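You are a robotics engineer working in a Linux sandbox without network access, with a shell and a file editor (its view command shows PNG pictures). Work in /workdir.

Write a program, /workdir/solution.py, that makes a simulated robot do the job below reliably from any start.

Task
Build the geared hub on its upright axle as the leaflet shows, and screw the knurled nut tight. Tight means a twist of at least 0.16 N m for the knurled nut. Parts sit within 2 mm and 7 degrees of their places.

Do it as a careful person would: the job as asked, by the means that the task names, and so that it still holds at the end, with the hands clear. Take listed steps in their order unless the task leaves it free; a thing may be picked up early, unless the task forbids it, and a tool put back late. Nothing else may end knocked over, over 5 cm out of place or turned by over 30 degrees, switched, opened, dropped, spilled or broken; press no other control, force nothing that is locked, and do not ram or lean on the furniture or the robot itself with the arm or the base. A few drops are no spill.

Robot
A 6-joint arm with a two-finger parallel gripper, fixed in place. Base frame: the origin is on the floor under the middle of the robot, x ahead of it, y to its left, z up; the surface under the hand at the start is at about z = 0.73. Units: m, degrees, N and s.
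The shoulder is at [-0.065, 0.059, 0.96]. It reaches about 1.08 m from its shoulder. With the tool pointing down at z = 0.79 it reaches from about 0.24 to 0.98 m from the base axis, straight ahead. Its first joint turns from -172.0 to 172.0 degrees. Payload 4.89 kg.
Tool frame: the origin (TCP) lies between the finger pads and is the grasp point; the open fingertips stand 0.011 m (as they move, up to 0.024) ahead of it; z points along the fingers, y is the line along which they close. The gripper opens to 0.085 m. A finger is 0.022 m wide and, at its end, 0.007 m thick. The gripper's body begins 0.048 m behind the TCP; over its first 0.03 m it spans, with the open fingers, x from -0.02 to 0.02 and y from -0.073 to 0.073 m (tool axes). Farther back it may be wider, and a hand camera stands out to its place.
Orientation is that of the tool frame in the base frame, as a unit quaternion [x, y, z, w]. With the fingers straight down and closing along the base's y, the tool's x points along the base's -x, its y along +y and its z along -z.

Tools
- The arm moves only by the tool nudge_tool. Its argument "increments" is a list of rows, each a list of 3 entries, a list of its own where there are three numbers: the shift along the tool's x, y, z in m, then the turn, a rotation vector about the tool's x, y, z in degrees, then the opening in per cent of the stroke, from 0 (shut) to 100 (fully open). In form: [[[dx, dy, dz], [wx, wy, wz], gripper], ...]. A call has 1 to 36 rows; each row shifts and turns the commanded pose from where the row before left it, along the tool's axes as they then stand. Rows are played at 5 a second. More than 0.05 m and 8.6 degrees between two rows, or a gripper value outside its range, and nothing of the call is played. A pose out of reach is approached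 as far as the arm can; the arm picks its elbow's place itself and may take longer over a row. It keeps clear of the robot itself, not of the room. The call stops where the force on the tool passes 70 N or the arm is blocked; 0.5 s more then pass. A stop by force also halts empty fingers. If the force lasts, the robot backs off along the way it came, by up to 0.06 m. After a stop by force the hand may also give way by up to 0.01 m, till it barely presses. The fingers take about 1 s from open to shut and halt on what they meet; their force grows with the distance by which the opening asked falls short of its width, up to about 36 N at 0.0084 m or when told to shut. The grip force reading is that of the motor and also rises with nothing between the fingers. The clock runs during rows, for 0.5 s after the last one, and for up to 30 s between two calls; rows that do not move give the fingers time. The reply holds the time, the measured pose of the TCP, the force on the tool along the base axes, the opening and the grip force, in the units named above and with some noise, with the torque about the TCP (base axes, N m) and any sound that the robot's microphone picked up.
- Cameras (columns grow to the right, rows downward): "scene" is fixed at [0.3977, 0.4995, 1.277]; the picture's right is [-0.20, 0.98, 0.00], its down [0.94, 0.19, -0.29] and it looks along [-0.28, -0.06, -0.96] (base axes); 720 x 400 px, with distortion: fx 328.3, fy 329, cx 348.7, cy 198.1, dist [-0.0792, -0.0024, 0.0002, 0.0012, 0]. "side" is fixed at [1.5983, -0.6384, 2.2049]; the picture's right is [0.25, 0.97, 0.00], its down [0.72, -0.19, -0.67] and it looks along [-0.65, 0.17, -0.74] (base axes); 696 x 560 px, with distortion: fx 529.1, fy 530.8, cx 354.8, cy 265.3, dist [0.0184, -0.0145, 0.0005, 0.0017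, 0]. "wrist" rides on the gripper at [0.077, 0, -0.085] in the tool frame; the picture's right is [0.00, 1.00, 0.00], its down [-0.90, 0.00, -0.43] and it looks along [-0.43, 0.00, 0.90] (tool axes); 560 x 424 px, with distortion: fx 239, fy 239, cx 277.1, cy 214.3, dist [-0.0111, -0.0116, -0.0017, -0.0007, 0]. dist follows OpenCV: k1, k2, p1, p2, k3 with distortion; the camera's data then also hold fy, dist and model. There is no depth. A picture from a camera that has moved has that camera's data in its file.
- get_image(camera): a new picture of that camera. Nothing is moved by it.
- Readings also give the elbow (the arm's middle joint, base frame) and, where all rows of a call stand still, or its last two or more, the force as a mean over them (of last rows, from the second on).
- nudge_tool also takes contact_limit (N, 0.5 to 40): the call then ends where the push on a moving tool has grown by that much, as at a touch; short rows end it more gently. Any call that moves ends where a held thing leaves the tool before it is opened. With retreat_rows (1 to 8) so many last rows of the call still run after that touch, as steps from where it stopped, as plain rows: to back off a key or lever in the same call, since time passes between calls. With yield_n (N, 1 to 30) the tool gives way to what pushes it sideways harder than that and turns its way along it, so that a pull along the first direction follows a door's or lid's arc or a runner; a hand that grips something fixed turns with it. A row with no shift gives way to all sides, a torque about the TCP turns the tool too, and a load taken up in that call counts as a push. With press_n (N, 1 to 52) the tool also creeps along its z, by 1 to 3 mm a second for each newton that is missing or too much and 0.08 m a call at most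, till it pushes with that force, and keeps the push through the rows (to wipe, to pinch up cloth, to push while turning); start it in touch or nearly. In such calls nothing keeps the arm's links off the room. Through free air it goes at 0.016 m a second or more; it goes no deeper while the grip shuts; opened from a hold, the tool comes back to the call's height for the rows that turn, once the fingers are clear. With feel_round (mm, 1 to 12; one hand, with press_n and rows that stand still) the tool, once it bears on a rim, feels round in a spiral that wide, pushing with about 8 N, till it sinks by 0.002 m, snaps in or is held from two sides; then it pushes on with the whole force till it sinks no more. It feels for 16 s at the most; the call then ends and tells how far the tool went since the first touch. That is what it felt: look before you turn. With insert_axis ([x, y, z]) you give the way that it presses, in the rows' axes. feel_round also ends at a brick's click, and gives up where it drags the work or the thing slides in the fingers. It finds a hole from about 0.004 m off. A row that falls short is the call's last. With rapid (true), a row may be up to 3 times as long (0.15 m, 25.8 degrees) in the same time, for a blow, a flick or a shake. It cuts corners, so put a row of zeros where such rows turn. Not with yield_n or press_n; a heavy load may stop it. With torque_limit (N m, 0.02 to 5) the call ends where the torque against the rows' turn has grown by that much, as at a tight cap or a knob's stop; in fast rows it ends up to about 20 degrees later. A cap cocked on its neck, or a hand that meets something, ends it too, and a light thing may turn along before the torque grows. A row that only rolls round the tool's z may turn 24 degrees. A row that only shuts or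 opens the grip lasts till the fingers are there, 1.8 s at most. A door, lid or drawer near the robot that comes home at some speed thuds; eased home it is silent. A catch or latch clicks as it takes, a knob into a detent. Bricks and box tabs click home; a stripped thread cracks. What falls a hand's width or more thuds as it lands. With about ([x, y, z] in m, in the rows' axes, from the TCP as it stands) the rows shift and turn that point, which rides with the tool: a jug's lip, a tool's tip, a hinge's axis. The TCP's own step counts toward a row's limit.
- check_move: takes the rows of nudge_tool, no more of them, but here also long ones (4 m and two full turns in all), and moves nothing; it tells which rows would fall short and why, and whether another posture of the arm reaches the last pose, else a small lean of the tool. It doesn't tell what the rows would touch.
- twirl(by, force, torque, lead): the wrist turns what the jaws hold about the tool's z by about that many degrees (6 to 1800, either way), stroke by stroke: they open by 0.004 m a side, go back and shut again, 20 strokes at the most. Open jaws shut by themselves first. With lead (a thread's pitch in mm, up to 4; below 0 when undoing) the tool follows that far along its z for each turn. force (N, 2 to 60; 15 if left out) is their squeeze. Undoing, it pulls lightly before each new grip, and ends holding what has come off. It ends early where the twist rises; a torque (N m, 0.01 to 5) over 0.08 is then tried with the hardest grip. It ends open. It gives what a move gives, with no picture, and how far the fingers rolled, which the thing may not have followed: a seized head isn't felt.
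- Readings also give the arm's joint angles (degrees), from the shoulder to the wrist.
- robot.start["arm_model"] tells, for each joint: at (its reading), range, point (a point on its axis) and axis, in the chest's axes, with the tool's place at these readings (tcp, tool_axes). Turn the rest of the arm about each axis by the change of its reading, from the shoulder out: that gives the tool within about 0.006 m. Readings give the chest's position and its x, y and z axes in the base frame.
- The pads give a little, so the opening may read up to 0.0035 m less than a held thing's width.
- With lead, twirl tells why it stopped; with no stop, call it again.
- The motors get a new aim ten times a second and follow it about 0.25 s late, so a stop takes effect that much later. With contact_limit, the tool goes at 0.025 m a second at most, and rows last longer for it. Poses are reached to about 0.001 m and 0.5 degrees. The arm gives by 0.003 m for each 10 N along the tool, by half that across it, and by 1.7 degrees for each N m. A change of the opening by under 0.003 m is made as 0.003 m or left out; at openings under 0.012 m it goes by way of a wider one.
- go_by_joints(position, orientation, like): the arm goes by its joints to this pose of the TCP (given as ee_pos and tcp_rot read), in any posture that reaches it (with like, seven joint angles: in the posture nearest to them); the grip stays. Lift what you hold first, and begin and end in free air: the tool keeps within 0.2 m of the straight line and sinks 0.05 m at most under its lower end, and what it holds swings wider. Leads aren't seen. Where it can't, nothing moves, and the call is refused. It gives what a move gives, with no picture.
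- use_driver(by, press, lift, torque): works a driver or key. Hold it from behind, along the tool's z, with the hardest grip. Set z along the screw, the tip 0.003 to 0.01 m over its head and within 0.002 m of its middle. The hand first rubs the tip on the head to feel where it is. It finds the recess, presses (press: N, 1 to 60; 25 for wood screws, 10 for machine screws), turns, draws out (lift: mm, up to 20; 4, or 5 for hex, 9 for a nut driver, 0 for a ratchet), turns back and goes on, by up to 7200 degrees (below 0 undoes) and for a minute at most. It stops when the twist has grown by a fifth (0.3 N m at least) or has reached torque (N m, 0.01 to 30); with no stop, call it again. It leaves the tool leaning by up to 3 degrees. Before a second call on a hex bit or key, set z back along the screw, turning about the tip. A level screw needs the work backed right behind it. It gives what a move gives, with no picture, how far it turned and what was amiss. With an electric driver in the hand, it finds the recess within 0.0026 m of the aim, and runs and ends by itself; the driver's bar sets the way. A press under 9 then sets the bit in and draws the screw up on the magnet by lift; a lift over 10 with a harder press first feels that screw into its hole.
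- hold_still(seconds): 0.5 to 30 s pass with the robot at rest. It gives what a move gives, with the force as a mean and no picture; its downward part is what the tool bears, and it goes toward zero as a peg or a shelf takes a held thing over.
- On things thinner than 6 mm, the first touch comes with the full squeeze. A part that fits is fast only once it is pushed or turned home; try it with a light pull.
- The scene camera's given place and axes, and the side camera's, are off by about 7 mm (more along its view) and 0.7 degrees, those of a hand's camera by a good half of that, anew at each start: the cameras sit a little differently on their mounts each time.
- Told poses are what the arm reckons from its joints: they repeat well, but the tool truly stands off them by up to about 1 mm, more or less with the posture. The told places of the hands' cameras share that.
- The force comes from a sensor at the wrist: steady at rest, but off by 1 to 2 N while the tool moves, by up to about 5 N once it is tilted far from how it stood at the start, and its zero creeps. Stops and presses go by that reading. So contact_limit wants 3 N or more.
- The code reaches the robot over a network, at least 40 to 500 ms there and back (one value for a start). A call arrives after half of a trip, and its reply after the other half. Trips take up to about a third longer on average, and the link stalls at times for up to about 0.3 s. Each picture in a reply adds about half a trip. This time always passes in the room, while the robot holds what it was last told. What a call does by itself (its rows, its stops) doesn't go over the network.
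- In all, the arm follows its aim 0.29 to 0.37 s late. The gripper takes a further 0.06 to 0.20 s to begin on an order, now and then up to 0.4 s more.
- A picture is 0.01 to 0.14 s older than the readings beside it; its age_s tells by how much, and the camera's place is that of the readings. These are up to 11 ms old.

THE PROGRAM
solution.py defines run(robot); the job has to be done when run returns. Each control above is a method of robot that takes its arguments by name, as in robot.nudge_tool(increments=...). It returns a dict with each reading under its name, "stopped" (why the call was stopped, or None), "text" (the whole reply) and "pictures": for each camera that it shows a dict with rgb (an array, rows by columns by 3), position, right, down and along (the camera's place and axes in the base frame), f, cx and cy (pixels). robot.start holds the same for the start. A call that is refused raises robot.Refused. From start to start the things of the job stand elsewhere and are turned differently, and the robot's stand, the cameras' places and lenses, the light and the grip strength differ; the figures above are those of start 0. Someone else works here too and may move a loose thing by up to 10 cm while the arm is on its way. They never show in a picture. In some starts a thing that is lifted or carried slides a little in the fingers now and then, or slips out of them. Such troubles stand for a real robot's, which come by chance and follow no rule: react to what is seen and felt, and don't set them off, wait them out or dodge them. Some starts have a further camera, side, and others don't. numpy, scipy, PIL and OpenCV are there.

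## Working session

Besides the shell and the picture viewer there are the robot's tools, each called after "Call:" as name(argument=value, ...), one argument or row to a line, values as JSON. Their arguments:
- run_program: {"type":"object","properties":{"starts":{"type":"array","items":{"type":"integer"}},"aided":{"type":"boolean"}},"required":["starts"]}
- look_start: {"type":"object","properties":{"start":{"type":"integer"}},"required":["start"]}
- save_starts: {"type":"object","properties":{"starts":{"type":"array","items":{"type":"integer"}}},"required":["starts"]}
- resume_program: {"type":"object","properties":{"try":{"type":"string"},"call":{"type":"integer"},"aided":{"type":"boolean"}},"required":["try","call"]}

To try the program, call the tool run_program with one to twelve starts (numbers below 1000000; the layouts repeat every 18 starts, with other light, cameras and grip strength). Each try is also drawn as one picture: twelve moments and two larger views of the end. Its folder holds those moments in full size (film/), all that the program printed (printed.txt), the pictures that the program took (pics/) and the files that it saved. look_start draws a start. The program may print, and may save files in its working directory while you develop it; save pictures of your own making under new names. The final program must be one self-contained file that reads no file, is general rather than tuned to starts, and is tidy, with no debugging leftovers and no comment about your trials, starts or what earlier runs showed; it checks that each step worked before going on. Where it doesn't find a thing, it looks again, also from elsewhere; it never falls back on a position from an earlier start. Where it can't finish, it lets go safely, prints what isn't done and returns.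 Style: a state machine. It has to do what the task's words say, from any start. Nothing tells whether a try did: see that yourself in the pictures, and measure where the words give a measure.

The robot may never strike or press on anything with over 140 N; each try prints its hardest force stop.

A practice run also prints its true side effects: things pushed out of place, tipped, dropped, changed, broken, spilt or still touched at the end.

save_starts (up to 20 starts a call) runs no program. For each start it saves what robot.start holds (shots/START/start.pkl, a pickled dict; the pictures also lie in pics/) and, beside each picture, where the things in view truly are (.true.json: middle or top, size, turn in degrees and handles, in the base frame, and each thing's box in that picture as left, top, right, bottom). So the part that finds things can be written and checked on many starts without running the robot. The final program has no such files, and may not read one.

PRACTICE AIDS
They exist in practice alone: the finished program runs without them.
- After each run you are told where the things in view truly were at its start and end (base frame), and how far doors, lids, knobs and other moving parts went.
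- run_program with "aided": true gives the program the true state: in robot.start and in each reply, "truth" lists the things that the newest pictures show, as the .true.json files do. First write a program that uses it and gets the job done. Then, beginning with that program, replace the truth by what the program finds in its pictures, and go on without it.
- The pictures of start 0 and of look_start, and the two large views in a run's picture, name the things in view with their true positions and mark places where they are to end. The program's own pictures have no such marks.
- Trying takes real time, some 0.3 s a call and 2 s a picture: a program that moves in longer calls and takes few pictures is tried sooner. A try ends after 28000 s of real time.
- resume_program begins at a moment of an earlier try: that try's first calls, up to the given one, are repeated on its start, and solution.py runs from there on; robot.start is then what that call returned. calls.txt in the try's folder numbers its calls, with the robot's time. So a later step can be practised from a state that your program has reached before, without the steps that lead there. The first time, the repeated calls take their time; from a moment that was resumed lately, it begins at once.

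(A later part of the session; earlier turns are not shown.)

```bash
cd /workdir && cat src/c_fixture.py src/d_parts.py
```

```text
# ---------------------------------------------------------------------------- the fixture

BASE_HALF, BASE_TOP = vec(75, 50), 13.0
BOARD_MIDDLE, BOARD_HALF, BENCH = vec(0, -20), vec(400, 155), -12.0
SHAFT_RADIUS, AXLE_TOP, SUN_RADIUS, SUN_TOP = 4.75, 115.0, 9.0, 57.0


def within(points, middle, half):
    return (abs(points[..., 0] - middle[0]) < half[0]) & (abs(points[..., 1] - middle[1]) < half[1])


def ground(points, margin=0.0):
    """Height of the base plate, the board or the bench under these points."""
    board = np.where(within(points, BOARD_MIDDLE, BOARD_HALF + margin), 0.0, BENCH)
    return np.where(within(points, (0, 0), BASE_HALF + margin), BASE_TOP, board)


def in_sight(points, eye):
    """False for points that the board or the axle hides from the eye."""
    ray, height = eye - points, points[..., 2]
    sunk = (height < -1) & within(points - ray * (points / (ray + 1e-9))[..., 2:], BOARD_MIDDLE, BOARD_HALF)
    share = -(points * ray)[..., :2].sum(-1) / ((ray ** 2)[..., :2].sum(-1) + 1e-9)
    nearest = points + share[..., None] * ray
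    past = length(nearest[..., :2])
    shaft = (past < SHAFT_RADIUS + 1) & (nearest[..., 2] < AXLE_TOP + 8)
    sun = (past < SUN_RADIUS + 0.5) & (nearest[..., 2] < SUN_TOP + 12) & (height < SUN_TOP)
    return ~sunk & ~((shaft | sun) & (share > 0))


def find_base(view, height):
    """The pose of the fixture, from the axle's green base plate lying near this height."""
    colour = cv2.GaussianBlur(view.colour, (0, 0), 1.5)
    for limit in (-0.09, -0.07, -0.11, -0.13, -0.05):
        green = ((colour[..., 2] < limit) & (colour[..., 1] < 0.15) & (view.free > 0)).astype(np.uint8)
        green = cv2.morphologyEx(green, cv2.MORPH_OPEN, np.ones((3, 3)))
        green = cv2.morphologyEx(green, cv2.MORPH_CLOSE, np.ones((7, 7)))
        for contour in cv2.findContours(green, cv2.RETR_EXTERNAL, cv2.CHAIN_APPROX_NONE)[0]:
            if cv2.contourArea(contour) < 600:
                continue
            outline = view.on_level(contour, height)[:, :2].astype("f4")
            middle, size, angle = cv2.minAreaRect(outline)
            if size[0] < size[1]:
                size, angle = size[::-1], angle + 90
            if max(abs(size / BASE_HALF / 2 - 1)) > 0.13 or cv2.contourArea(outline) < 0.8 * np.prod(size):
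                continue
            angle += 180 * (heading(angle + 90)[:2] @ middle < 0)
            fixture = Pose(vec(*middle, height - BASE_TOP), rotation(angle * UP))
            around = view.project(fixture.placed(heading(np.arange(0, 360, 10)) * [105, 80, 0]))
            if np.median(view.sample(colour, around)[:, 1]) > 0.25:
                return fixture
    return None


def fixture_edges(camera):
    """Points, tangents and visibility of the base plate's rim and the shaft's two sides."""
    points, tangents, visible = [], [], []
    for normal in heading(np.arange(0, 360, 90)):
        along = np.cross(UP, normal)
        out, half = abs(normal[:2]) @ BASE_HALF, abs(along[:2]) @ BASE_HALF
        points += [normal * out + along * s * half + BASE_TOP * UP for s in np.linspace(-0.9, 0.9, 30)]
        tangents += [along] * 30
        visible += [camera @ normal < out - 8] * 30
    distance = length(camera[:2])
    for sign in (-1, 1):
        side = heading(bearing(camera) + sign * np.degrees(np.arccos(min(SHAFT_RADIUS / distance, 1))))
        points += [SHAFT_RADIUS * side + z * UP for z in np.linspace(62, 96, 20)]
        tangents += [UP] * 20
        visible += [distance > 40] * 20
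    return np.array(points), np.array(tangents), np.array(visible)


def calibrate(views):
    """Corrections of the fixture's frame and of the camera's mount, and how well they fit."""
    def poses(x):
        return Pose(x[:3], rotation(x[3] * UP)), Pose(x[4:7], rotation(x[7:]))

    def edges(x, view):
        fixture, slip = poses(x)
        tool, mount = view.tool, view.mount
        points, tangents, visible = fixture_edges((tool @ mount).p)
        view.tool, view.mount = fixture.inverse() @ tool, mount @ slip
        pixels, normals = view.edge(points, tangents)
        view.tool, view.mount = tool, mount
        return pixels, normals, visible

    x, match = fit_edges(views, edges, vec(10, 10, 5, 3, 3, 3, 3, 0.4, 0.4, 0.4), (14, 9, 5, 3, 2, 1.5))
    return *poses(x), match


# ---------------------------------------------------------------------------- the parts

TOP, NEAR, FAR = 90, 0, 180
PLANET_ORBIT = 16.0


def holes(radius):
    """Points and tangents on the rim of one planet hole."""
    ring = heading(np.arange(0, 360, 30))
    return PLANET_ORBIT * X + radius * ring, np.cross(UP, ring)


def arm():
    """Points and tangents on the outline of one arm of the clutch."""
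    sides = [(x, y, 0) for x in (11.8, 13.2, 14.6) for y in (-2.4, 2.4)]
    return vec(*sides, (16.9, -0.7, 0), (16.9, 0.7, 0)), vec(*[X] * 6, Y, Y)


def tooth():
    """Points and tangents on the flanks of one tooth of a planet gear."""
    return vec((8, -0.75, 0), (8, 0.75, 0)), heading(vec(15, -15))


@dataclass(eq=False)
class Kind:
    """What one kind of part looks like, how it is held and where it belongs.

    Its frame lies in its middle, with z along its axis; depths count from its top.
    """
    name: str
    radius: float
    height: float
    colour: str
    face: tuple             # radius and depth at which that colour shows
    rims: list              # radius, depth and elevation of the side from which a rim shows
    width: float            # between the fingers
    depth: float            # of the fingertips
    seat: float             # height of its underside on the axle
    entry: float = AXLE_TOP  # height of its underside where it first has to fit
    shoulder: float = 0.0   # depth at which it grows wider than the fingers' place
    walls: list = ()        # radius and depth of points on its silhouette
    fold: int = 0           # number of holes, arms or teeth
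    pattern: tuple = ()     # their radius, that of the plain face, their depth, sign (holes +1)
    marks: tuple = ()       # the outline of one of them
    phase: float = 0.0      # their direction on the axle
    yaw_step: float = 15.0  # between the directions from which it may be gripped
    tilt: float = 0.0       # of the hand
    side: float = 0.0       # the part's place across the finger pads
    press: float = 0.0      # opening with which a press fit is pushed home
    release: float = 0.0    # height over its seat at which the fingers let it go
    sure: float = 0.45      # evidence needed in close views
    count: int = 1
    on_stand: bool = False
    rolls: bool = False

    def __post_init__(self):
        rows = []
        for radius, depth, elevation in self.rims:
            out = heading(np.linspace(0, 360, int(10 + 1.5 * radius), endpoint=False))
            up, level = heading(elevation)[[1, 0]]
            rows.append([radius * out - depth * UP, np.cross(UP, out), level * out + up * UP])
        self.plain = sum(len(row[0]) for row in rows)
        for k in range(self.fold if self.marks else 0):
            points, tangents = (m @ rotation(-360 * k / self.fold * UP) for m in self.marks)
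            rows.append([points, tangents, 0 * points + UP])
        self.points, self.tangents, self.normals = map(np.concatenate, zip(*rows))
        self.points += self.height / 2 * UP
        shape = [(self.width / 2, 0), (self.radius, self.shoulder), (self.radius, self.height), (2, self.height)]
        self.body = np.concatenate([self.circle(radius, depth, 16) for radius, depth in shape])

    def circle(self, radius, depth, count):
        return radius * heading(np.arange(count) * 360 / count) + (self.height / 2 - depth) * UP

    def edges(self, pose, view, marked=False, stride=1):
        """Pixels, normals and visibility of its edges, for one pose or a stack of them."""
        used, eye = slice(0, None if marked else self.plain, stride), view.camera.p
        if self.rolls:
            from_behind = ((eye - pose.p) * pose.axis).sum(-1) < 0
            pose = Pose(pose.p, pose.R * np.where(from_behind[..., None, None], [1, -1, -1], 1))
        points, tangents = pose.placed(self.points[used]), pose.turned(self.tangents[used])
        own_eye = ((eye - pose.p)[..., None, :] @ pose.R)[..., 0, :]
        visible = own_eye @ self.normals[used].T > (self.points * self.normals).sum(1)[used] + 5
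        if self.walls:
            radii, depths = vec(*[(s * r, d) for r, d in self.walls for s in (-1, 1)]).T[..., None]
            axis = pose.axis[..., None, :]
            across = np.cross(axis, unit(eye - pose.p)[..., None, :])
            sides = pose.p[..., None, :] + (self.height / 2 - depths) * axis + radii * unit(across)
            points = np.concatenate([points, sides], -2)
            tangents = np.concatenate([tangents, axis + 0 * sides], -2)
            visible = np.concatenate([visible, length(across + 0 * sides) > 0.3], -1)
        return *view.edge(points, tangents), visible & in_sight(points, eye) if stride == 1 else visible


RED = Kind("red bearing", 15, 7, "red", (12.2, 0),
           [(15, 0, TOP), (13.2, 0, TOP), (11.2, 0, TOP), (9.2, 0, TOP)],
           width=30, depth=7, seat=26, entry=57, tilt=-25, side=-6, press=20.5, release=19, on_stand=True)
CAGE = Kind("planet cage", 27.5, 14, "steel", (25, 10),
            [(22.4, 0, TOP), (9.5, 0, TOP), (27.5, 10, 20), (22.3, 10, NEAR)],
            width=44.5, depth=6.5, seat=33, entry=57, shoulder=10, tilt=-25, side=-6,
            fold=4, pattern=(16, 20.5, 0, 1), marks=holes(3.1))
PIN = Kind("planet pin", 2.45, 24, "steel", (0.7, 0), [(2.3, 0, TOP)],
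           walls=[(2.45, d) for d in range(2, 23, 2)],
           width=4.9, depth=9, seat=39, entry=47, side=-7, sure=0.35, count=4, rolls=True)
GEAR = Kind("planet gear", 8.8, 10, "brass", (5, 0), [(2.45, 0, TOP), (2.5, 0, TOP), (8.3, 0, TOP), (8.4, 9.5, NEAR)],
            walls=[(8.6, d) for d in (2, 4, 6, 8)],
            width=15.2, depth=7.5, seat=47, entry=63, side=-6.5, sure=0.3, count=4, rolls=True,
            fold=16, pattern=(8.1, 5.2, 0, -1), marks=tooth(), yaw_step=22.5)
PLATE = Kind("cage plate", 22.3, 7, "steel", (20.5, 0),
             [(22.3, 0, TOP), (9.3, 0, TOP), (22.3, 7, NEAR)],
             width=44.5, depth=5.5, seat=57, entry=63, on_stand=True,
             fold=4, pattern=(16, 20.5, 0, 1), marks=holes(3.1))
RING = Kind("gear ring", 27.5, 24, "steel", (26.3, 0), [(27.5, 0, TOP), (27.5, 24, NEAR)],
            walls=[(27.5, d) for d in range(4, 22, 4)],
            width=54.7, depth=12, seat=37, entry=64, fold=48, pattern=(24.2, 26.4, 0, -1), phase=3.75)
CLUTCH = Kind("cross clutch", 17, 7, "steel", (7.8, 0), [(10.2, 0, TOP), (5.2, 0, TOP)],
              width=33.8, depth=5.5, seat=64, on_stand=True,
              fold=4, pattern=(14, 7.8, 0, -1), marks=arm(), yaw_step=90)
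SHELL = Kind("hub shell", 37.5, 55, "steel", (22, 8.5),
             [(16.9, 0, TOP), (13.3, 0, TOP), (9.8, 4, TOP), (28, 8.5, TOP), (37.5, 16.5, 30),
              (37.5, 51.5, NEAR)],
             width=33.8, depth=7, seat=29.7, entry=64, shoulder=8.5,
             fold=14, pattern=(34.5, 36.3, 16.5, 1), phase=90)
BLUE = Kind("blue bearing", 13, 8, "blue", (9.2, 0),
            [(13, 0, TOP), (10.9, 0, TOP), (7.5, 0, TOP), (5.1, 0, TOP)],
            width=26, depth=5.5, seat=79.5, press=12.5, release=32.5)
COVER = Kind("dust cover", 18, 6, "steel", (11, 0), [(17.7, 0, TOP), (5.3, 0, TOP), (17.9, 4, NEAR), (5.2, 6, FAR)],
             width=36.1, depth=5.5, seat=87.3, on_stand=True)
SLEEVE = Kind("axle sleeve", 8.4, 9, "steel", (6.8, 0), [(8.3, 0, TOP), (5.2, 0, TOP), (8.3, 9, NEAR)],
              walls=[(8.35, d) for d in (2, 4.5, 7)], width=16.7, depth=7, seat=93.3, rolls=True)
NUT = Kind("knurled nut", 12.8, 10, "steel", (9, 0), [(12.7, 0, TOP), (5.1, 0, TOP), (12.7, 10, NEAR)],
           walls=[(12.7, d) for d in (3, 7)], width=25.5, depth=8, seat=102.3, release=5.7, rolls=True)
HOLDER_RADIUS, HOLDER_TOP = 7.6, 9.0
PIN_IN_HOLDER = replace(PIN, rims=PIN.rims + [(HOLDER_RADIUS, 15, 45), (HOLDER_RADIUS, 24, NEAR), (3.3, 15, NEAR)],
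                        walls=PIN.walls[:6], rolls=False)
EMPTY_HOLE = replace(PIN, rims=[(3.1, 16, TOP)], walls=())
ON_AXLE = {PIN: replace(PIN, walls=PIN.walls[:7]),
           GEAR: replace(GEAR, rims=GEAR.rims[2:] + [(2.3, -6, TOP)], walls=GEAR.walls + [(2.45, -2), (2.45, -4)])}
LEAFLET = [RED, CAGE, PIN, GEAR, PLATE, RING, CLUTCH, SHELL, BLUE, COVER, SLEEVE, NUT]
```

```bash
cd /workdir && cat src/e_search.py src/f_arm.py
```

```text
# ---------------------------------------------------------------------------- finding parts

# warmth and blush against the board's wood, with their spreads
COLOURS = {"steel": (-0.47, 0.07, 0.17, 0.07), "brass": (0.48, -0.17, 0.3, 0.08),
           "blue": (-1.15, 0.15, 0.3, 0.1), "red": (0.1, 0.32, 0.35, 0.1)}
STAND_TOP = 8.0
WORK_AREA = vec(-445, -215), vec(500, 165)
SIGHT, CLOSE = 340.0, 205.0


@dataclass(eq=False)
class Part:
    kind: Kind
    pose: Pose
    score: float = 0.0


def grid(low, high, step):
    xs, ys = (np.arange(a, b + 1e-6, step) for a, b in zip(low[:2], high[:2]))
    return np.stack(np.meshgrid(xs, ys, [0.0]), -1).reshape(-1, 3)


def colour_map(view, name):
    """How well each pixel near an edge matches one of the parts' colours."""
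    if name not in view.matches:
        pixels = view.project(grid(BOARD_MIDDLE - BOARD_HALF, BOARD_MIDDLE + BOARD_HALF, 12))
        board = view.sample(view.colour, pixels)[view.shows(pixels)]
        wood = np.median(np.r_[board[board[:, 1] > 0.3], [[5, 0.56, -0.08]] * 9], 0)
        off = (view.colour[..., 1:] - wood[1:] - COLOURS[name][:2]) / COLOURS[name][2:]
        match = 1 / (1 + (off ** 2).sum(-1) ** 2 / 4)
        if name == "brass":
            match = np.maximum(match, 0.7 * np.clip(8 * (view.colour[..., 0] - wood[0] - 0.1), 0, 1))
        busy = cv2.dilate(cv2.blur(view.tensor[..., 2], (3, 3)), np.ones((17, 17))) > 0.03 ** 2
        view.matches[name] = (match * busy).astype("f4")
    return view.matches[name]


def mean_over(views, poses, measure):
    """Mean over all views of measure(poses, view), which gives values and their weights."""
    total, count = np.zeros((2, len(poses.p)))
    lying = poses.lean > 75
    for view in views:
        sight = view.camera.p - poses.p
        facing = lying | ((unit(sight) * poses.axis).sum(1) > 0.45)
        near = np.flatnonzero(facing & (length(sight) < SIGHT))
        near = near[view.shows(view.project(poses.p[near]))]
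        for first in range(0, len(near), 2000):
            batch = near[first:first + 2000]
            value, weight = measure(poses[batch], view)
            total[batch] += value * weight
            count[batch] += weight
    return total / np.maximum(count + 0.03, 0.35)


def pin_contrast(poses, view):
    """How clearly a lying pin, or the top of a standing one, differs from what lies all round it."""
    sight, lying = unit(view.camera.p - poses.p), (poses.lean > 75)[:, None]
    across = unit(np.cross(poses.axis, sight))
    along = np.where(lying, poses.axis, np.cross(sight, across))
    middle, half = poses.p + ~lying * PIN.height / 2 * UP, lying * (PIN.height / 2 - PIN.radius)
    core = np.stack([middle + share * half * along for share in (-1, -0.3, 0.3, 1)])
    inside, left, right, ends = (view.sample(view.colour, view.project(points)) for points in
                                 (core, core - 5 * across, core + 5 * across, core[::3] + [-5 * along, 5 * along]))
    steps = [length(left - inside).mean(0), length(right - inside).mean(0), *length(ends - inside[::3])]
    return np.minimum(np.min(steps, 0) / 0.35, 1)


def colour_evidence(kind, poses, views):
    face = kind.circle(*kind.face, 6)
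    core = np.linspace(-0.3, 0.3, 6)[:, None] * kind.height * UP

    def measure(some, view):
        lying = (some.lean > 75)[:, None, None]
        pixels = view.project(some.placed(np.where(lying, core, face) if lying.any() else face))
        seen = view.shows(pixels)
        match = view.sample(colour_map(view, kind.colour), pixels) * seen
        share = match.sum(1) / (seen.sum(1) + 1e-6)
        return share * pin_contrast(some, view) if kind is PIN else share, seen.mean(1)

    return mean_over(views, poses, measure)


def gear_signs(poses, view):
    """How clearly a standing gear shows its dark bore, or a lying one the stripes of its teeth."""
    bore, face = (view.sample(view.colour, view.project(poses.placed(GEAR.circle(radius, 0, 6))))[..., 0]
                  for radius in (1.4, 4.2))
    dark = np.clip((face.min(1) - bore.max(1)) / 0.6, 0, 1)
    across = unit(np.cross(poses.axis, view.camera.p - poses.p))
    facing = Pose(poses.p, np.stack([np.cross(across, poses.axis), across, poses.axis], -1))
    teeth = facing.placed(vec(*[8 * heading(a) + z * UP for a in range(-45, 46, 10) for z in (-3.5, 0, 3.5)]))
    stripes = view.agreement(*view.edge(teeth, poses.axis[:, None] + 0 * teeth)).mean(1)
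    return np.where(poses.lean > 75, stripes, dark)


def edge_evidence(kind, poses, views, marked=False, stride=1):
    """Share of the model's edges that show; less where they run one way or lie on one side."""
    def measure(some, view):
        pixels, normals, visible = kind.edges(some, view, marked, stride)
        seen = visible & view.shows(pixels)
        along = seen * view.agreement(pixels, normals)
        count, lying = seen.sum(1) + 1e-6, some.lean > 75
        outward = (normals @ [1, 1j]) * np.sign(((pixels - view.project(some.p)[:, None]) * normals).sum(2))
        one_way = abs((along * outward ** 2).sum(1))
        one_side = abs(((along - seen * (along.sum(1) / count)[:, None]) * outward).sum(1))
        share = (along.sum(1) - np.where(lying | (kind is PIN), one_side * (kind is not GEAR), 0.5 * one_way)) / count
        if kind is GEAR:
            close = lying | (length(view.camera.p - some.p) < CLOSE)
            share[close] = (share[close] + gear_signs(some[close], view)) / 2
        return share, seen.mean(1)

    return mean_over(views, poses, measure)


def evidence(kind, poses, views, marked=False):
    """From 0 to 1: how well the views bear out this kind of part at each pose."""
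    return edge_evidence(kind, poses, views, marked) * np.sqrt(colour_evidence(kind, poses, views))


def resting_poses(kind, low, high, step):
    """The ways it can rest in an area: flat, on a stand, against a step, or on its side."""
    places = grid(low, high, step)
    places[:, 2] = ground(places)
    upright = np.broadcast_to(np.eye(3), (len(places), 3, 3))
    poses = [Pose(places + (lift + kind.height / 2) * UP, upright)
             for lift in ([0, STAND_TOP] if kind.on_stand else [0])]
    if kind.name == PIN.name:
        return poses
    centres, axes = [], []
    for middle, half, floor, rise in ((BOARD_MIDDLE, BOARD_HALF, BENCH, -BENCH), (0, BASE_HALF, 0, BASE_TOP)):
        for out in heading(np.arange(0, 360, 90)):
            along = np.cross(UP, out)
            span = abs(along[:2]) @ half
            edge = np.r_[middle + out[:2] * half, floor] + np.arange(-span, span, step)[:, None] * along
            for lean in np.arange(12, 70, 3 * step):
                R, (cos, sin, _) = rotation(lean * along), heading(lean)
                foot = min(rise * cos / sin, 2 * kind.radius * cos) * out
                centres.append(edge + foot + R @ (kind.height / 2 * UP - kind.radius * out))
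                axes.append(np.broadcast_to(R, (len(edge), 3, 3)))
    leaning = Pose(np.concatenate(centres), np.concatenate(axes))
    poses.append(leaning[((leaning.p[:, :2] > low[:2]) & (leaning.p[:, :2] < high[:2])).all(1)])
    return poses


def lying_poses(kind, views, low, high, step):
    places = grid(low, high, step)
    places[:, 2] = ground(places) + kind.width / 2

    def measure(some, view):
        pixels = view.project(some.p[:, None])
        return view.sample(colour_map(view, kind.colour), pixels)[:, 0], 1.0

    places = places[mean_over(views, Pose(places, np.broadcast_to(np.eye(3), (len(places), 3, 3))), measure) > 0.5]
    axes = rotation(90 * heading(np.arange(0, 180, 12)))
    return Pose(np.repeat(places, len(axes), 0), np.tile(axes, (len(places), 1, 1)))


def climb(kind, pose, views, spread):
    """The pose nearby with the best evidence; spread holds three shifts and three turns."""
    dice = np.random.default_rng(0)
    for scale in (1.0, 0.6, 0.35, 0.2):
        steps = dice.normal(size=(120, 6)) * spread * scale
        steps[0] = 0
        poses = Pose(pose.p + steps[:, :3], rotation(steps[:, 3:]) @ pose.R)
        scores = evidence(kind, poses, views)
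        pose = poses[scores.argmax()]
    return Part(kind, pose, scores.max())


def freedom(pose):
    """The shifts and turns that its way of resting leaves open."""
    if pose.lean < 1:
        return vec(1, 1, 0, 0, 0, 0)
    return vec(1, 1, 0, 0, 0, 4) if pose.lean > 89 else vec(1, 1, 0.5, 2, 2, 0)


def candidates(kind, views, area, step, number, taken=()):
    """The likeliest places of a kind in an area, best first, leaving out those already taken."""
    views = [copy.copy(view) for view in views]
    for view in views:
        view.hide(other.pose.placed(other.kind.body) for other in taken if length(other.pose.p - view.camera.p) < SIGHT + 90)
    sets = resting_poses(kind, *area, step)
    if kind.rolls:
        sets.append(lying_poses(kind, views, *area, step))
    found = []
    for poses in sets:
        poses = poses[length(poses.p[:, :2]) > SUN_RADIUS + 3]
        for other in taken:
            poses = poses[length((poses.p - other.pose.p)[:, :2]) > other.kind.radius]
        colours = colour_evidence(kind, poses, views)
        poses, colours = poses[colours > 0.4], colours[colours > 0.4]
        scores = edge_evidence(kind, poses, views, stride=1 + kind.plain // 40) * np.sqrt(colours)
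        for _ in range(number):
            if len(scores) and scores.max() > 0.55 * kind.sure:
                pose = poses[scores.argmax()]
                scores[length(poses.p - pose.p) < kind.radius + 5] = 0
                part = climb(kind, pose, views, freedom(pose))
                part.score -= 0.06 * (pose.lean > 1)
                found.append(part)
    return apart(sorted(found, key=lambda part: -part.score))


def overlap(a, b):
    return length((a.pose.p - b.pose.p)[:2]) < max(a.kind.radius, b.kind.radius, 5) + 4


def apart(parts):
    """The parts that don't overlap an earlier one."""
    kept = []
    for part in parts:
        if not any(overlap(part, other) for other in kept):
            kept.append(part)
    return kept


def with_spin(kind, pose, views):
    """The pose turned about its axis, so that x points at one of its holes, arms or teeth."""
    if not kind.fold:
        return pose
    radius, plain, depth, sign = kind.pattern
    count = max(96, 6 * kind.fold)
    wave, total = np.exp(2j * np.pi * kind.fold * np.arange(count) / count), 0
    for view in views:
        rings = [view.project(pose.placed(kind.circle(r, depth, count))) for r in (radius, plain)]
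        seen = view.shows(rings[0]) & view.shows(rings[1])
        if seen.any():
            odd = np.sqrt(length(view.sample(view.colour, rings[0]) - view.sample(view.colour, rings[1])))
            total += sign * ((odd - odd[seen].mean()) * wave)[seen].sum()
    return Pose(pose.p, pose.R @ rotation(np.degrees(np.angle(total)) / kind.fold * UP))


def refine(kind, pose, views, spread):
    """The pose fitted to the edges. Spread holds how far it may be off: sideways, up, in lean, in yaw."""
    def moved(x):
        return Pose(pose.p + x[:3], rotation(x[3:]) @ pose.R)

    spread = np.add(spread, 1e-3)[[0, 0, 1, 2, 2, 3]]
    x, _ = fit_edges(views, lambda x, view: kind.edges(moved(x), view, True), spread, (2.5, 2.0, 1.5, 1.0))
    return moved(x)


def fitted(part, views):
    """The part with its spin found and its pose fitted to close views."""
    kind, pose = part.kind, with_spin(part.kind, part.pose, views)
    if pose.lean > 89:
        return Part(kind, refine(kind, pose, views, (1, 0.2, 0, 4)), part.score)
    free = refine(kind, pose, views, (2, 2, 12, 3))
    if pose.lean < 1 and free.lean < 16:
        pose = refine(kind, pose, views, (1, 0.2, 0.2, 3))
    else:
        pose = refine(kind, with_spin(kind, free, views), views, (1, 1, 6, 4))
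    return Part(kind, pose, part.score)


def search_over(kind, seat, views):
    """The likeliest pose of a part that is on its seat or stuck somewhere above it."""
    lifts = np.arange(-1, 1 if kind.count > 1 else kind.entry - kind.seat + 4, 0.5)
    kind = ON_AXLE.get(kind, kind)
    poses = Pose(seat.p + lifts[:, None] * UP, np.broadcast_to(np.eye(3), (len(lifts), 3, 3)))
    part = climb(kind, poses[evidence(kind, poses, views).argmax()], views, vec(0.5, 0.5, 0.5, 2, 2, 0))
    return Part(kind, refine(kind, with_spin(kind, part.pose, views), views, (0.3, 1, 3, 3)), part.score)


def carrier_spin(carrier, looks, views):
    """The direction of the cage, from what stands in each of its four places."""
    spins = bearing(carrier.R[:, 0]) + np.arange(-15, 15.1, 0.25)
    upright, total = np.broadcast_to(np.eye(3), (len(spins), 3, 3)), 0
    for slot, look in enumerate(looks):
        places = PLANET_ORBIT * heading(spins + 90 * (slot - 1)) + [*carrier.p[:2], look.seat + look.height / 2]
        total += edge_evidence(look, Pose(places, upright), views)
    weights = np.maximum(total - 0.75 * total.max(), 1e-9)
    return weights @ spins / weights.sum()


def slide_in_hand(kind, held, view):
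    """How far a held part seems to have slid along the pads, and the evidence for that."""
    slides = np.arange(-7, 7.1, 0.25)
    poses = Pose(held.p + slides[:, None] * X, np.broadcast_to(held.R, (len(slides), 3, 3)))
    scores = evidence(kind, view.tool @ poses, [view])
    best = (scores * (1 - 0.03 * abs(slides))).argmax()
    return slides[best], scores[best]
# ---------------------------------------------------------------------------- the arm

ARM_SPAN, ARM_OFFSET, WRIST_LINK, HAND_LINK = 817.0, 134.0, 100.0, 242.0
MOST_ROWS, ROW_SHIFT, ROW_TURN = 36, 45.0, 8.0
TOUCH, PUSH_STEP, GIVE = 5.0, 2.5, 0.15


class Dropped(Exception):
    """The held part has left the fingers."""


class Blocked(Exception):
    """A move did not get to its end."""


class Arm:
    """Moves, readings and pictures, all in the frame of the fixture."""

    def __init__(self, robot):
        self.robot, self.reading = robot, robot.start
        self.site, self.mount = Pose(np.zeros(3)), CAMERA
        self.shoulder = 1e3 * np.add(robot.start["chest position"], robot.start["arm_model"]["point"][0])
        self.stroke, self.held_width = 100.0, None
        self.biases = []
        self.first_view = self.view_of(robot.start["pictures"]["wrist"])

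    @property
    def tool(self):
        place = 1e3 * vec(*self.reading["ee_pos"]) + np.mean(self.biases, 0)
        return self.site.inverse() @ Pose(place, Rotation.from_quat(self.reading["tcp_rot"]).as_matrix())

    @property
    def opening(self):
        return max(1e3 * self.reading["gripper_width"], 0.0)

    @property
    def force(self):
        return self.site.R.T @ self.reading["force"]

    def look(self):
        self.follow([self.tool])
        return self.view_of(self.robot.get_image(camera="wrist")["pictures"]["wrist"])

    def view_of(self, picture):
        """Also notes how far the told place of the tool differs from that of its camera."""
        axes = np.column_stack([picture["right"], picture["down"], picture["along"]])
        camera = Pose(1e3 * vec(*picture["position"]), Rotation.from_matrix(axes).as_matrix())
        tool = camera @ CAMERA.inverse()
        self.biases.append(tool.p - 1e3 * vec(*self.reading["ee_pos"]))
        return View(picture, self.site.inverse() @ tool, self.mount, self.opening)

    def scene_aim(self, height):
        """Where the scene camera's axis meets a level plane, in the robot's frame."""
        camera = self.robot.start["pictures"]["scene"]
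        eye, along = 1e3 * vec(*camera["position"]), vec(*camera["along"])
        return eye + along * (height - eye[2]) / min(along[2], -0.05)

    def posture(self, tool):
        """For a pose of the tool: the reach to spare, and the angles of the first and last joint."""
        tool = self.site @ tool
        wrist = tool.p - HAND_LINK * tool.axis - self.shoulder
        swing = bearing(wrist) - np.degrees(np.arcsin(min(ARM_OFFSET / length(wrist[:2]), 1)))
        across = heading(swing + 90)
        outward = unit(np.cross(tool.axis, across))
        spare = ARM_SPAN - length(wrist - ARM_OFFSET * across - WRIST_LINK * outward)
        return spare, swing, np.degrees(np.arctan2(-outward @ tool.R[:, 1], -outward @ tool.R[:, 0]))

    def reaches(self, tool):
        spare, _, roll = self.posture(tool)
        return spare > 9 and abs(roll) < 170

    def within_reach(self, tool):
        """The pose, drawn towards the robot if the arm is too short for it."""
        home = (self.site.inverse() @ Pose(self.shoulder)).p
        for _ in range(60):
            if self.posture(tool)[0] < 10:
                tool = Pose(tool.p + 4 * unit((home - tool.p) * [1, 1, 0]), tool.R)
        return tool

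    def line(self, start, goal, step=ROW_SHIFT):
        """Poses from start to goal, a row apart, turning the way that the last joint can."""
        ends = []
        for pose in (start, goal):
            yaw, tilt = yaw_and_tilt(pose.R)
            ahead = self.posture(pose)[1] - bearing(self.site.R[:, 0])
            ends.append(np.r_[pose.p, ahead + wrap(yaw - ahead), tilt])
        change = ends[1] - ends[0]
        rows = max(length(change[:3]) / step, length(change[3:]) / ROW_TURN, 1)
        path = np.linspace(*ends, int(np.ceil(rows)) + 1)[1:]
        return [Pose(row[:3], pointing(*row[3:])) for row in path]

    def follow(self, poses, **limits):
        """Plays the poses as rows. True if all were played, False if a touch ended them."""
        while poses:
            rows = []
            for last, pose in zip([self.tool] + poses, poses[:MOST_ROWS]):
                step = last.inverse() @ pose
                turn = Rotation.from_matrix(step.R).as_rotvec(degrees=True)
                rows.append([(step.p / 1e3).tolist(), turn.tolist(), self.stroke])
            self.reading = self.robot.nudge_tool(increments=rows, **limits)
            self.check_hold()
            stop = self.reading["stopped"]
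            if not stop:
                poses = poses[MOST_ROWS:]
            elif "left the tool" in stop:
                nearest = np.argmin([length(pose.p - self.tool.p) for pose in poses[:MOST_ROWS]])
                poses = [self.tool] * 3 + self.line(self.tool, poses[nearest]) + poses[nearest + 1:]
            elif limits:
                return False
            else:
                raise Blocked(stop)
        return True

    def check_hold(self):
        if self.held_width and self.opening < self.held_width - min(3.0, self.held_width / 2):
            self.held_width = None
            raise Dropped()

    def move(self, goal, step=ROW_SHIFT, **limits):
        return self.follow(self.line(self.tool, goal, step), **limits)

    def lift(self, by, step=15.0, **limits):
        """Moves straight up or down, leaving all else as it is."""
        start = self.tool
        return self.follow([start.raised(z) for z in np.linspace(0, by, 2 + int(abs(by) / step))[1:]], **limits)

    def sink_to(self, height, limit=TOUCH):
        """Goes straight down to a height, unless it meets something. True if it got there."""
        return self.lift(height - self.tool.p[2], 5.0, contact_limit=limit)

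    def settle(self, goal):
        """Comes down on the goal in steps that each halve its sideways error. False at a touch."""
        free = self.move(goal.raised(9), 5.0, contact_limit=TOUCH)
        for left in (3, 2, 1):
            tool, off = self.tool, goal.p - self.tool.p
            over = Pose(tool.p + off * [0.5, 0.5, 0] * (length(off[:2]) > 0.25), tool.R)
            free = free and self.follow([over.raised(off[2] / left / k) for k in (2, 1)], contact_limit=TOUCH)
        return free

    def set_opening(self, opening):
        self.held_width, self.stroke = None, float(np.clip(100 * opening / FULL_OPENING, 0, 100))
        self.follow([self.tool] * 2)

    def grip(self):
        self.set_opening(0)
        self.held_width = self.opening if self.opening > 2 else None

    def bear_down(self, height, most):
        """Pushes down in short steps that give way sideways, to a height or up to a force.

        It ends with the load taken off.
        """
        rest, opening, aim = self.force, self.opening, self.tool.p
        while self.tool.p[2] > height and self.opening < opening + 4:
            load = self.force - rest
            if load[2] > most or self.tool.p[2] - aim[2] > most:
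                break
            step = np.r_[np.clip(GIVE * load[:2], -0.8, 0.8), -PUSH_STEP]
            self.follow([Pose(self.tool.p + step, self.tool.R)] * 3)
            aim = aim + step
        self.follow([Pose(2 * self.tool.p - aim, self.tool.R)] * 2)

    def twirl(self, **options):
        self.held_width = None
        self.reading = self.robot.twirl(**options)
        self.stroke = float(np.clip(100 * self.opening / FULL_OPENING, 0, 100))
        return self.reading["text"]
```

```bash
cd /workdir && cat src/g_plan.py
```

```text
# ---------------------------------------------------------------------------- planning

WIDE_BERTH, TIGHT_BERTH, FINGER_ROOM = 14.0, 1.5, 12.0
FACING_LEAFLET = 90.0
MOST_TILTS = -55.0, 40.0


def shortfall(points, posts, margin):
    """How far the points must rise to clear the fixture, its neighbours and the posts.

    Posts are upright cylinders: x, y, radius and top. Points may be a stack of sets.
    """
    x, y = points[..., 0], points[..., 1]
    leaflet = np.where(abs(x) < 300, np.minimum(2 * (y + margin - 148), 260), BENCH)
    neighbours = np.interp(margin - x, [455, 456, 477, 478, 560, 561], [BENCH, 30, 30, 115, 115, 400])
    top = np.maximum(ground(points, margin), np.maximum(leaflet, neighbours))
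    for px, py, radius, height in posts:
        top = np.where((x - px) ** 2 + (y - py) ** 2 < (radius + margin) ** 2, np.maximum(top, height), top)
    return (top + margin * 0.7 - points[..., 2]).max(-1)


def post_of(part):
    points = part.pose.placed(part.kind.body)
    return *part.pose.p[:2], length((points - part.pose.p)[:, :2]).max(), points[:, 2].max()


def level_tilt(kind, held):
    """The tilt of the hand at which the held part stands upright."""
    tilt = np.degrees(np.arctan2(-held.axis[0], -held.axis[2]))
    return wrap(tilt, 180) if kind.rolls else tilt


def grip_at(part, yaw, tilt, side, shift, hand, posts):
    """The deepest grip in this direction that clears all, and the length that the pads bite."""
    kind, pose = part.kind, part.pose
    axes, tip = pointing(yaw, tilt), fingertip(kind.width)
    anchor = pose.p + (kind.height / 2 - kind.depth) * pose.axis if pose.lean < 75 else pose.p - 3 * UP
    tool = Pose(anchor + shift * heading(yaw) - axes @ [side, 0, tip], axes)
    corners = (pose.inverse() @ tool).placed(vec((-PAD_HALF, 0, tip), (PAD_HALF, 0, tip)))
    too_deep = kind.height / 2 - corners[:, 2].min() - (kind.shoulder or np.inf) + 1
    tool = tool.raised(max(0, too_deep, shortfall(tool.placed(hand), posts, TIGHT_BERTH)))
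    line = (tool.inverse() @ pose).placed(np.linspace(-0.5, 0.5, 41)[:, None] * kind.height * UP)
    return tool, kind.height * ((abs(line[:, 0]) < PAD_HALF - 0.5) & (line[:, 2] < tip - 0.3)).mean()


def plan_grip(arm, part, posts, for_axle):
    """The best pose of the tool for gripping a part, or None.

    For the axle, only the kind's own grip will do; else any from which it can be set upright.
    """
    kind, pose = part.kind, part.pose
    hand = np.r_[hand_points(kind.width), hand_points(kind.width + FINGER_ROOM)]
    posts = [post for post in posts if length(pose.p[:2] - post[:2]) < 300]
    if pose.lean < 8:
        yaws = bearing(pose.R[:, 0]) - kind.phase + np.arange(0, 360, kind.yaw_step)
        tilts, shifts = (-25, -12, 0, 12, 25), (-5, 0, 5)
    else:
        yaws = bearing(pose.axis) + vec(0, 180)
        tilts, shifts = np.arange(MOST_TILTS[0], MOST_TILTS[1], 5), np.arange(-12, 13, 2)
    best, lowest = None, np.inf
    for yaw, tilt, shift in itertools.product(yaws, *(([kind.tilt], [0]) if for_axle else (tilts, shifts))):
        side = kind.side if for_axle else np.clip(tilt / 4, -6, 6)
        tool, bite = grip_at(part, yaw, tilt, side, shift, hand, posts)
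        if bite < 3.8 or not (arm.reaches(tool) and arm.reaches(tool.raised(35))):
            continue
        crowding = shortfall(tool.raised(kind.height).placed(hand), posts, 6.0)
        cost = abs(wrap(yaw - FACING_LEAFLET)) / 60 - min(bite, 7) + 0.2 * np.clip(crowding, 0, 10)
        if not for_axle:
            held = tool.inverse() @ pose
            needed = level_tilt(kind, held)
            upright = Pose(np.zeros(3), pointing(0, np.clip(needed, *MOST_TILTS)))
            askew = abs(needed - np.clip(needed, *MOST_TILTS))
            fall = (upright @ held).placed(kind.body)[:, 2].min() - upright.placed(hand)[:, 2].min()
            slender = kind.name == PIN.name
            cost += (abs(tilt) + abs(needed)) / 25 + abs(shift) / 8 + askew * (1 if slender else 0.1)
            cost += 0.4 * max(0, fall + 3 * slender)
        if cost < lowest:
            best, lowest = tool, cost
    return best


def plan_setting(arm, kind, held, target, yaws, posts):
    """The pose of the tool that stands the held part on a target, facing the best of these ways."""
    needed = level_tilt(kind, held)
    hand, options = hand_points(kind.width + FINGER_ROOM), []
    for order, yaw in enumerate(yaws):
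        axes = pointing(yaw, np.clip(needed, *MOST_TILTS))
        part = Pose(np.zeros(3), axes) @ held
        foot = part.p - part.axis * np.sign(part.axis[2]) * kind.height / 2
        foot[2] = part.placed(kind.body)[:, 2].min()
        tool = Pose(target - foot, axes)
        reached = arm.reaches(tool) and arm.reaches(tool.raised(AXLE_TOP + 25 - target[2]))
        crowding = max(0, shortfall(tool.raised(15).placed(hand), posts, WIDE_BERTH))
        options.append((order + crowding + 1e3 * (not reached), tool))
    return min(options, key=lambda option: option[0])[1]


def plan_view(arm, point, yaw, posts, distance=55.0):
    """A pose with the open hand over a point and the camera facing about this way."""
    hand, options = hand_points(FULL_OPENING), []
    for turn, tilt in itertools.product((0, -20, 20, -45, 45, -70, 70), (0, 15, 30)):
        axes = pointing(yaw + turn, tilt)
        tool = Pose(point - axes @ [0, 0, distance], axes)
        rise = max(0, shortfall(tool.placed(hand), posts, WIDE_BERTH))
        near = arm.within_reach(tool.raised(rise))
        cost = rise + 0.5 * abs(turn) + tilt + length((near.p - tool.p)[:2]) + 1e3 * (not arm.reaches(near))
        options.append((cost, near))
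        if cost < 10:
            break
    return min(options, key=lambda option: option[0])[1]


def plan_spot(arm, near, posts):
    """A roomy place on the board, well within reach."""
    places = grid(BOARD_MIDDLE - BOARD_HALF + 55, BOARD_MIDDLE + BOARD_HALF - [55, 90], 10)
    room = length(np.maximum(abs(places[:, :2]) - BASE_HALF, 0))
    for x, y, radius, top in posts:
        room = np.minimum(room, length(places[:, :2] - [x, y]) - radius - top / 3)
    spare = vec(*[arm.posture(Pose(place + 80 * UP, pointing(0)))[0] for place in places])
    cost = length(places - near) / 12 - np.minimum(room, 60) - np.minimum(spare, 70)
    return places[cost.argmin()]


def plan_route(arm, goal, points, posts, floor):
    """Rows that rise from the tool's pose, pass over all obstacles and come down on the goal."""
    start = arm.tool
    path = [start] + arm.line(start, goal, ROW_SHIFT * 0.75)
    placed = np.stack([pose.placed(points) for pose in path])
    rise = shortfall(placed, posts, WIDE_BERTH)
    if length((goal.p - start.p)[:2]) > 60:
        rise = np.maximum(rise, floor + 8 - placed[..., 2].min(-1))
    heights = vec(*[pose.p[2] for pose in path])
    distance = np.maximum(abs(np.subtract.outer(*[np.arange(len(path))] * 2)) - 1, 0)
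    safe = np.maximum(heights, (heights + rise - 22 * distance).max(1))
    over = [pose.raised(z - pose.p[2]) for pose, z in zip(path, safe)]
    over[1:-1] = [arm.within_reach(pose) for pose in over[1:-1]]
    corners = [start] + over[:1] * 2 * int(safe[0] > heights[0] + 3) + over[1:]
    corners += [over[-1]] * int(safe[-1] > heights[-1] + 3) + [goal]
    return [pose for a, b in zip(corners, corners[1:]) for pose in arm.line(a, b)]
```

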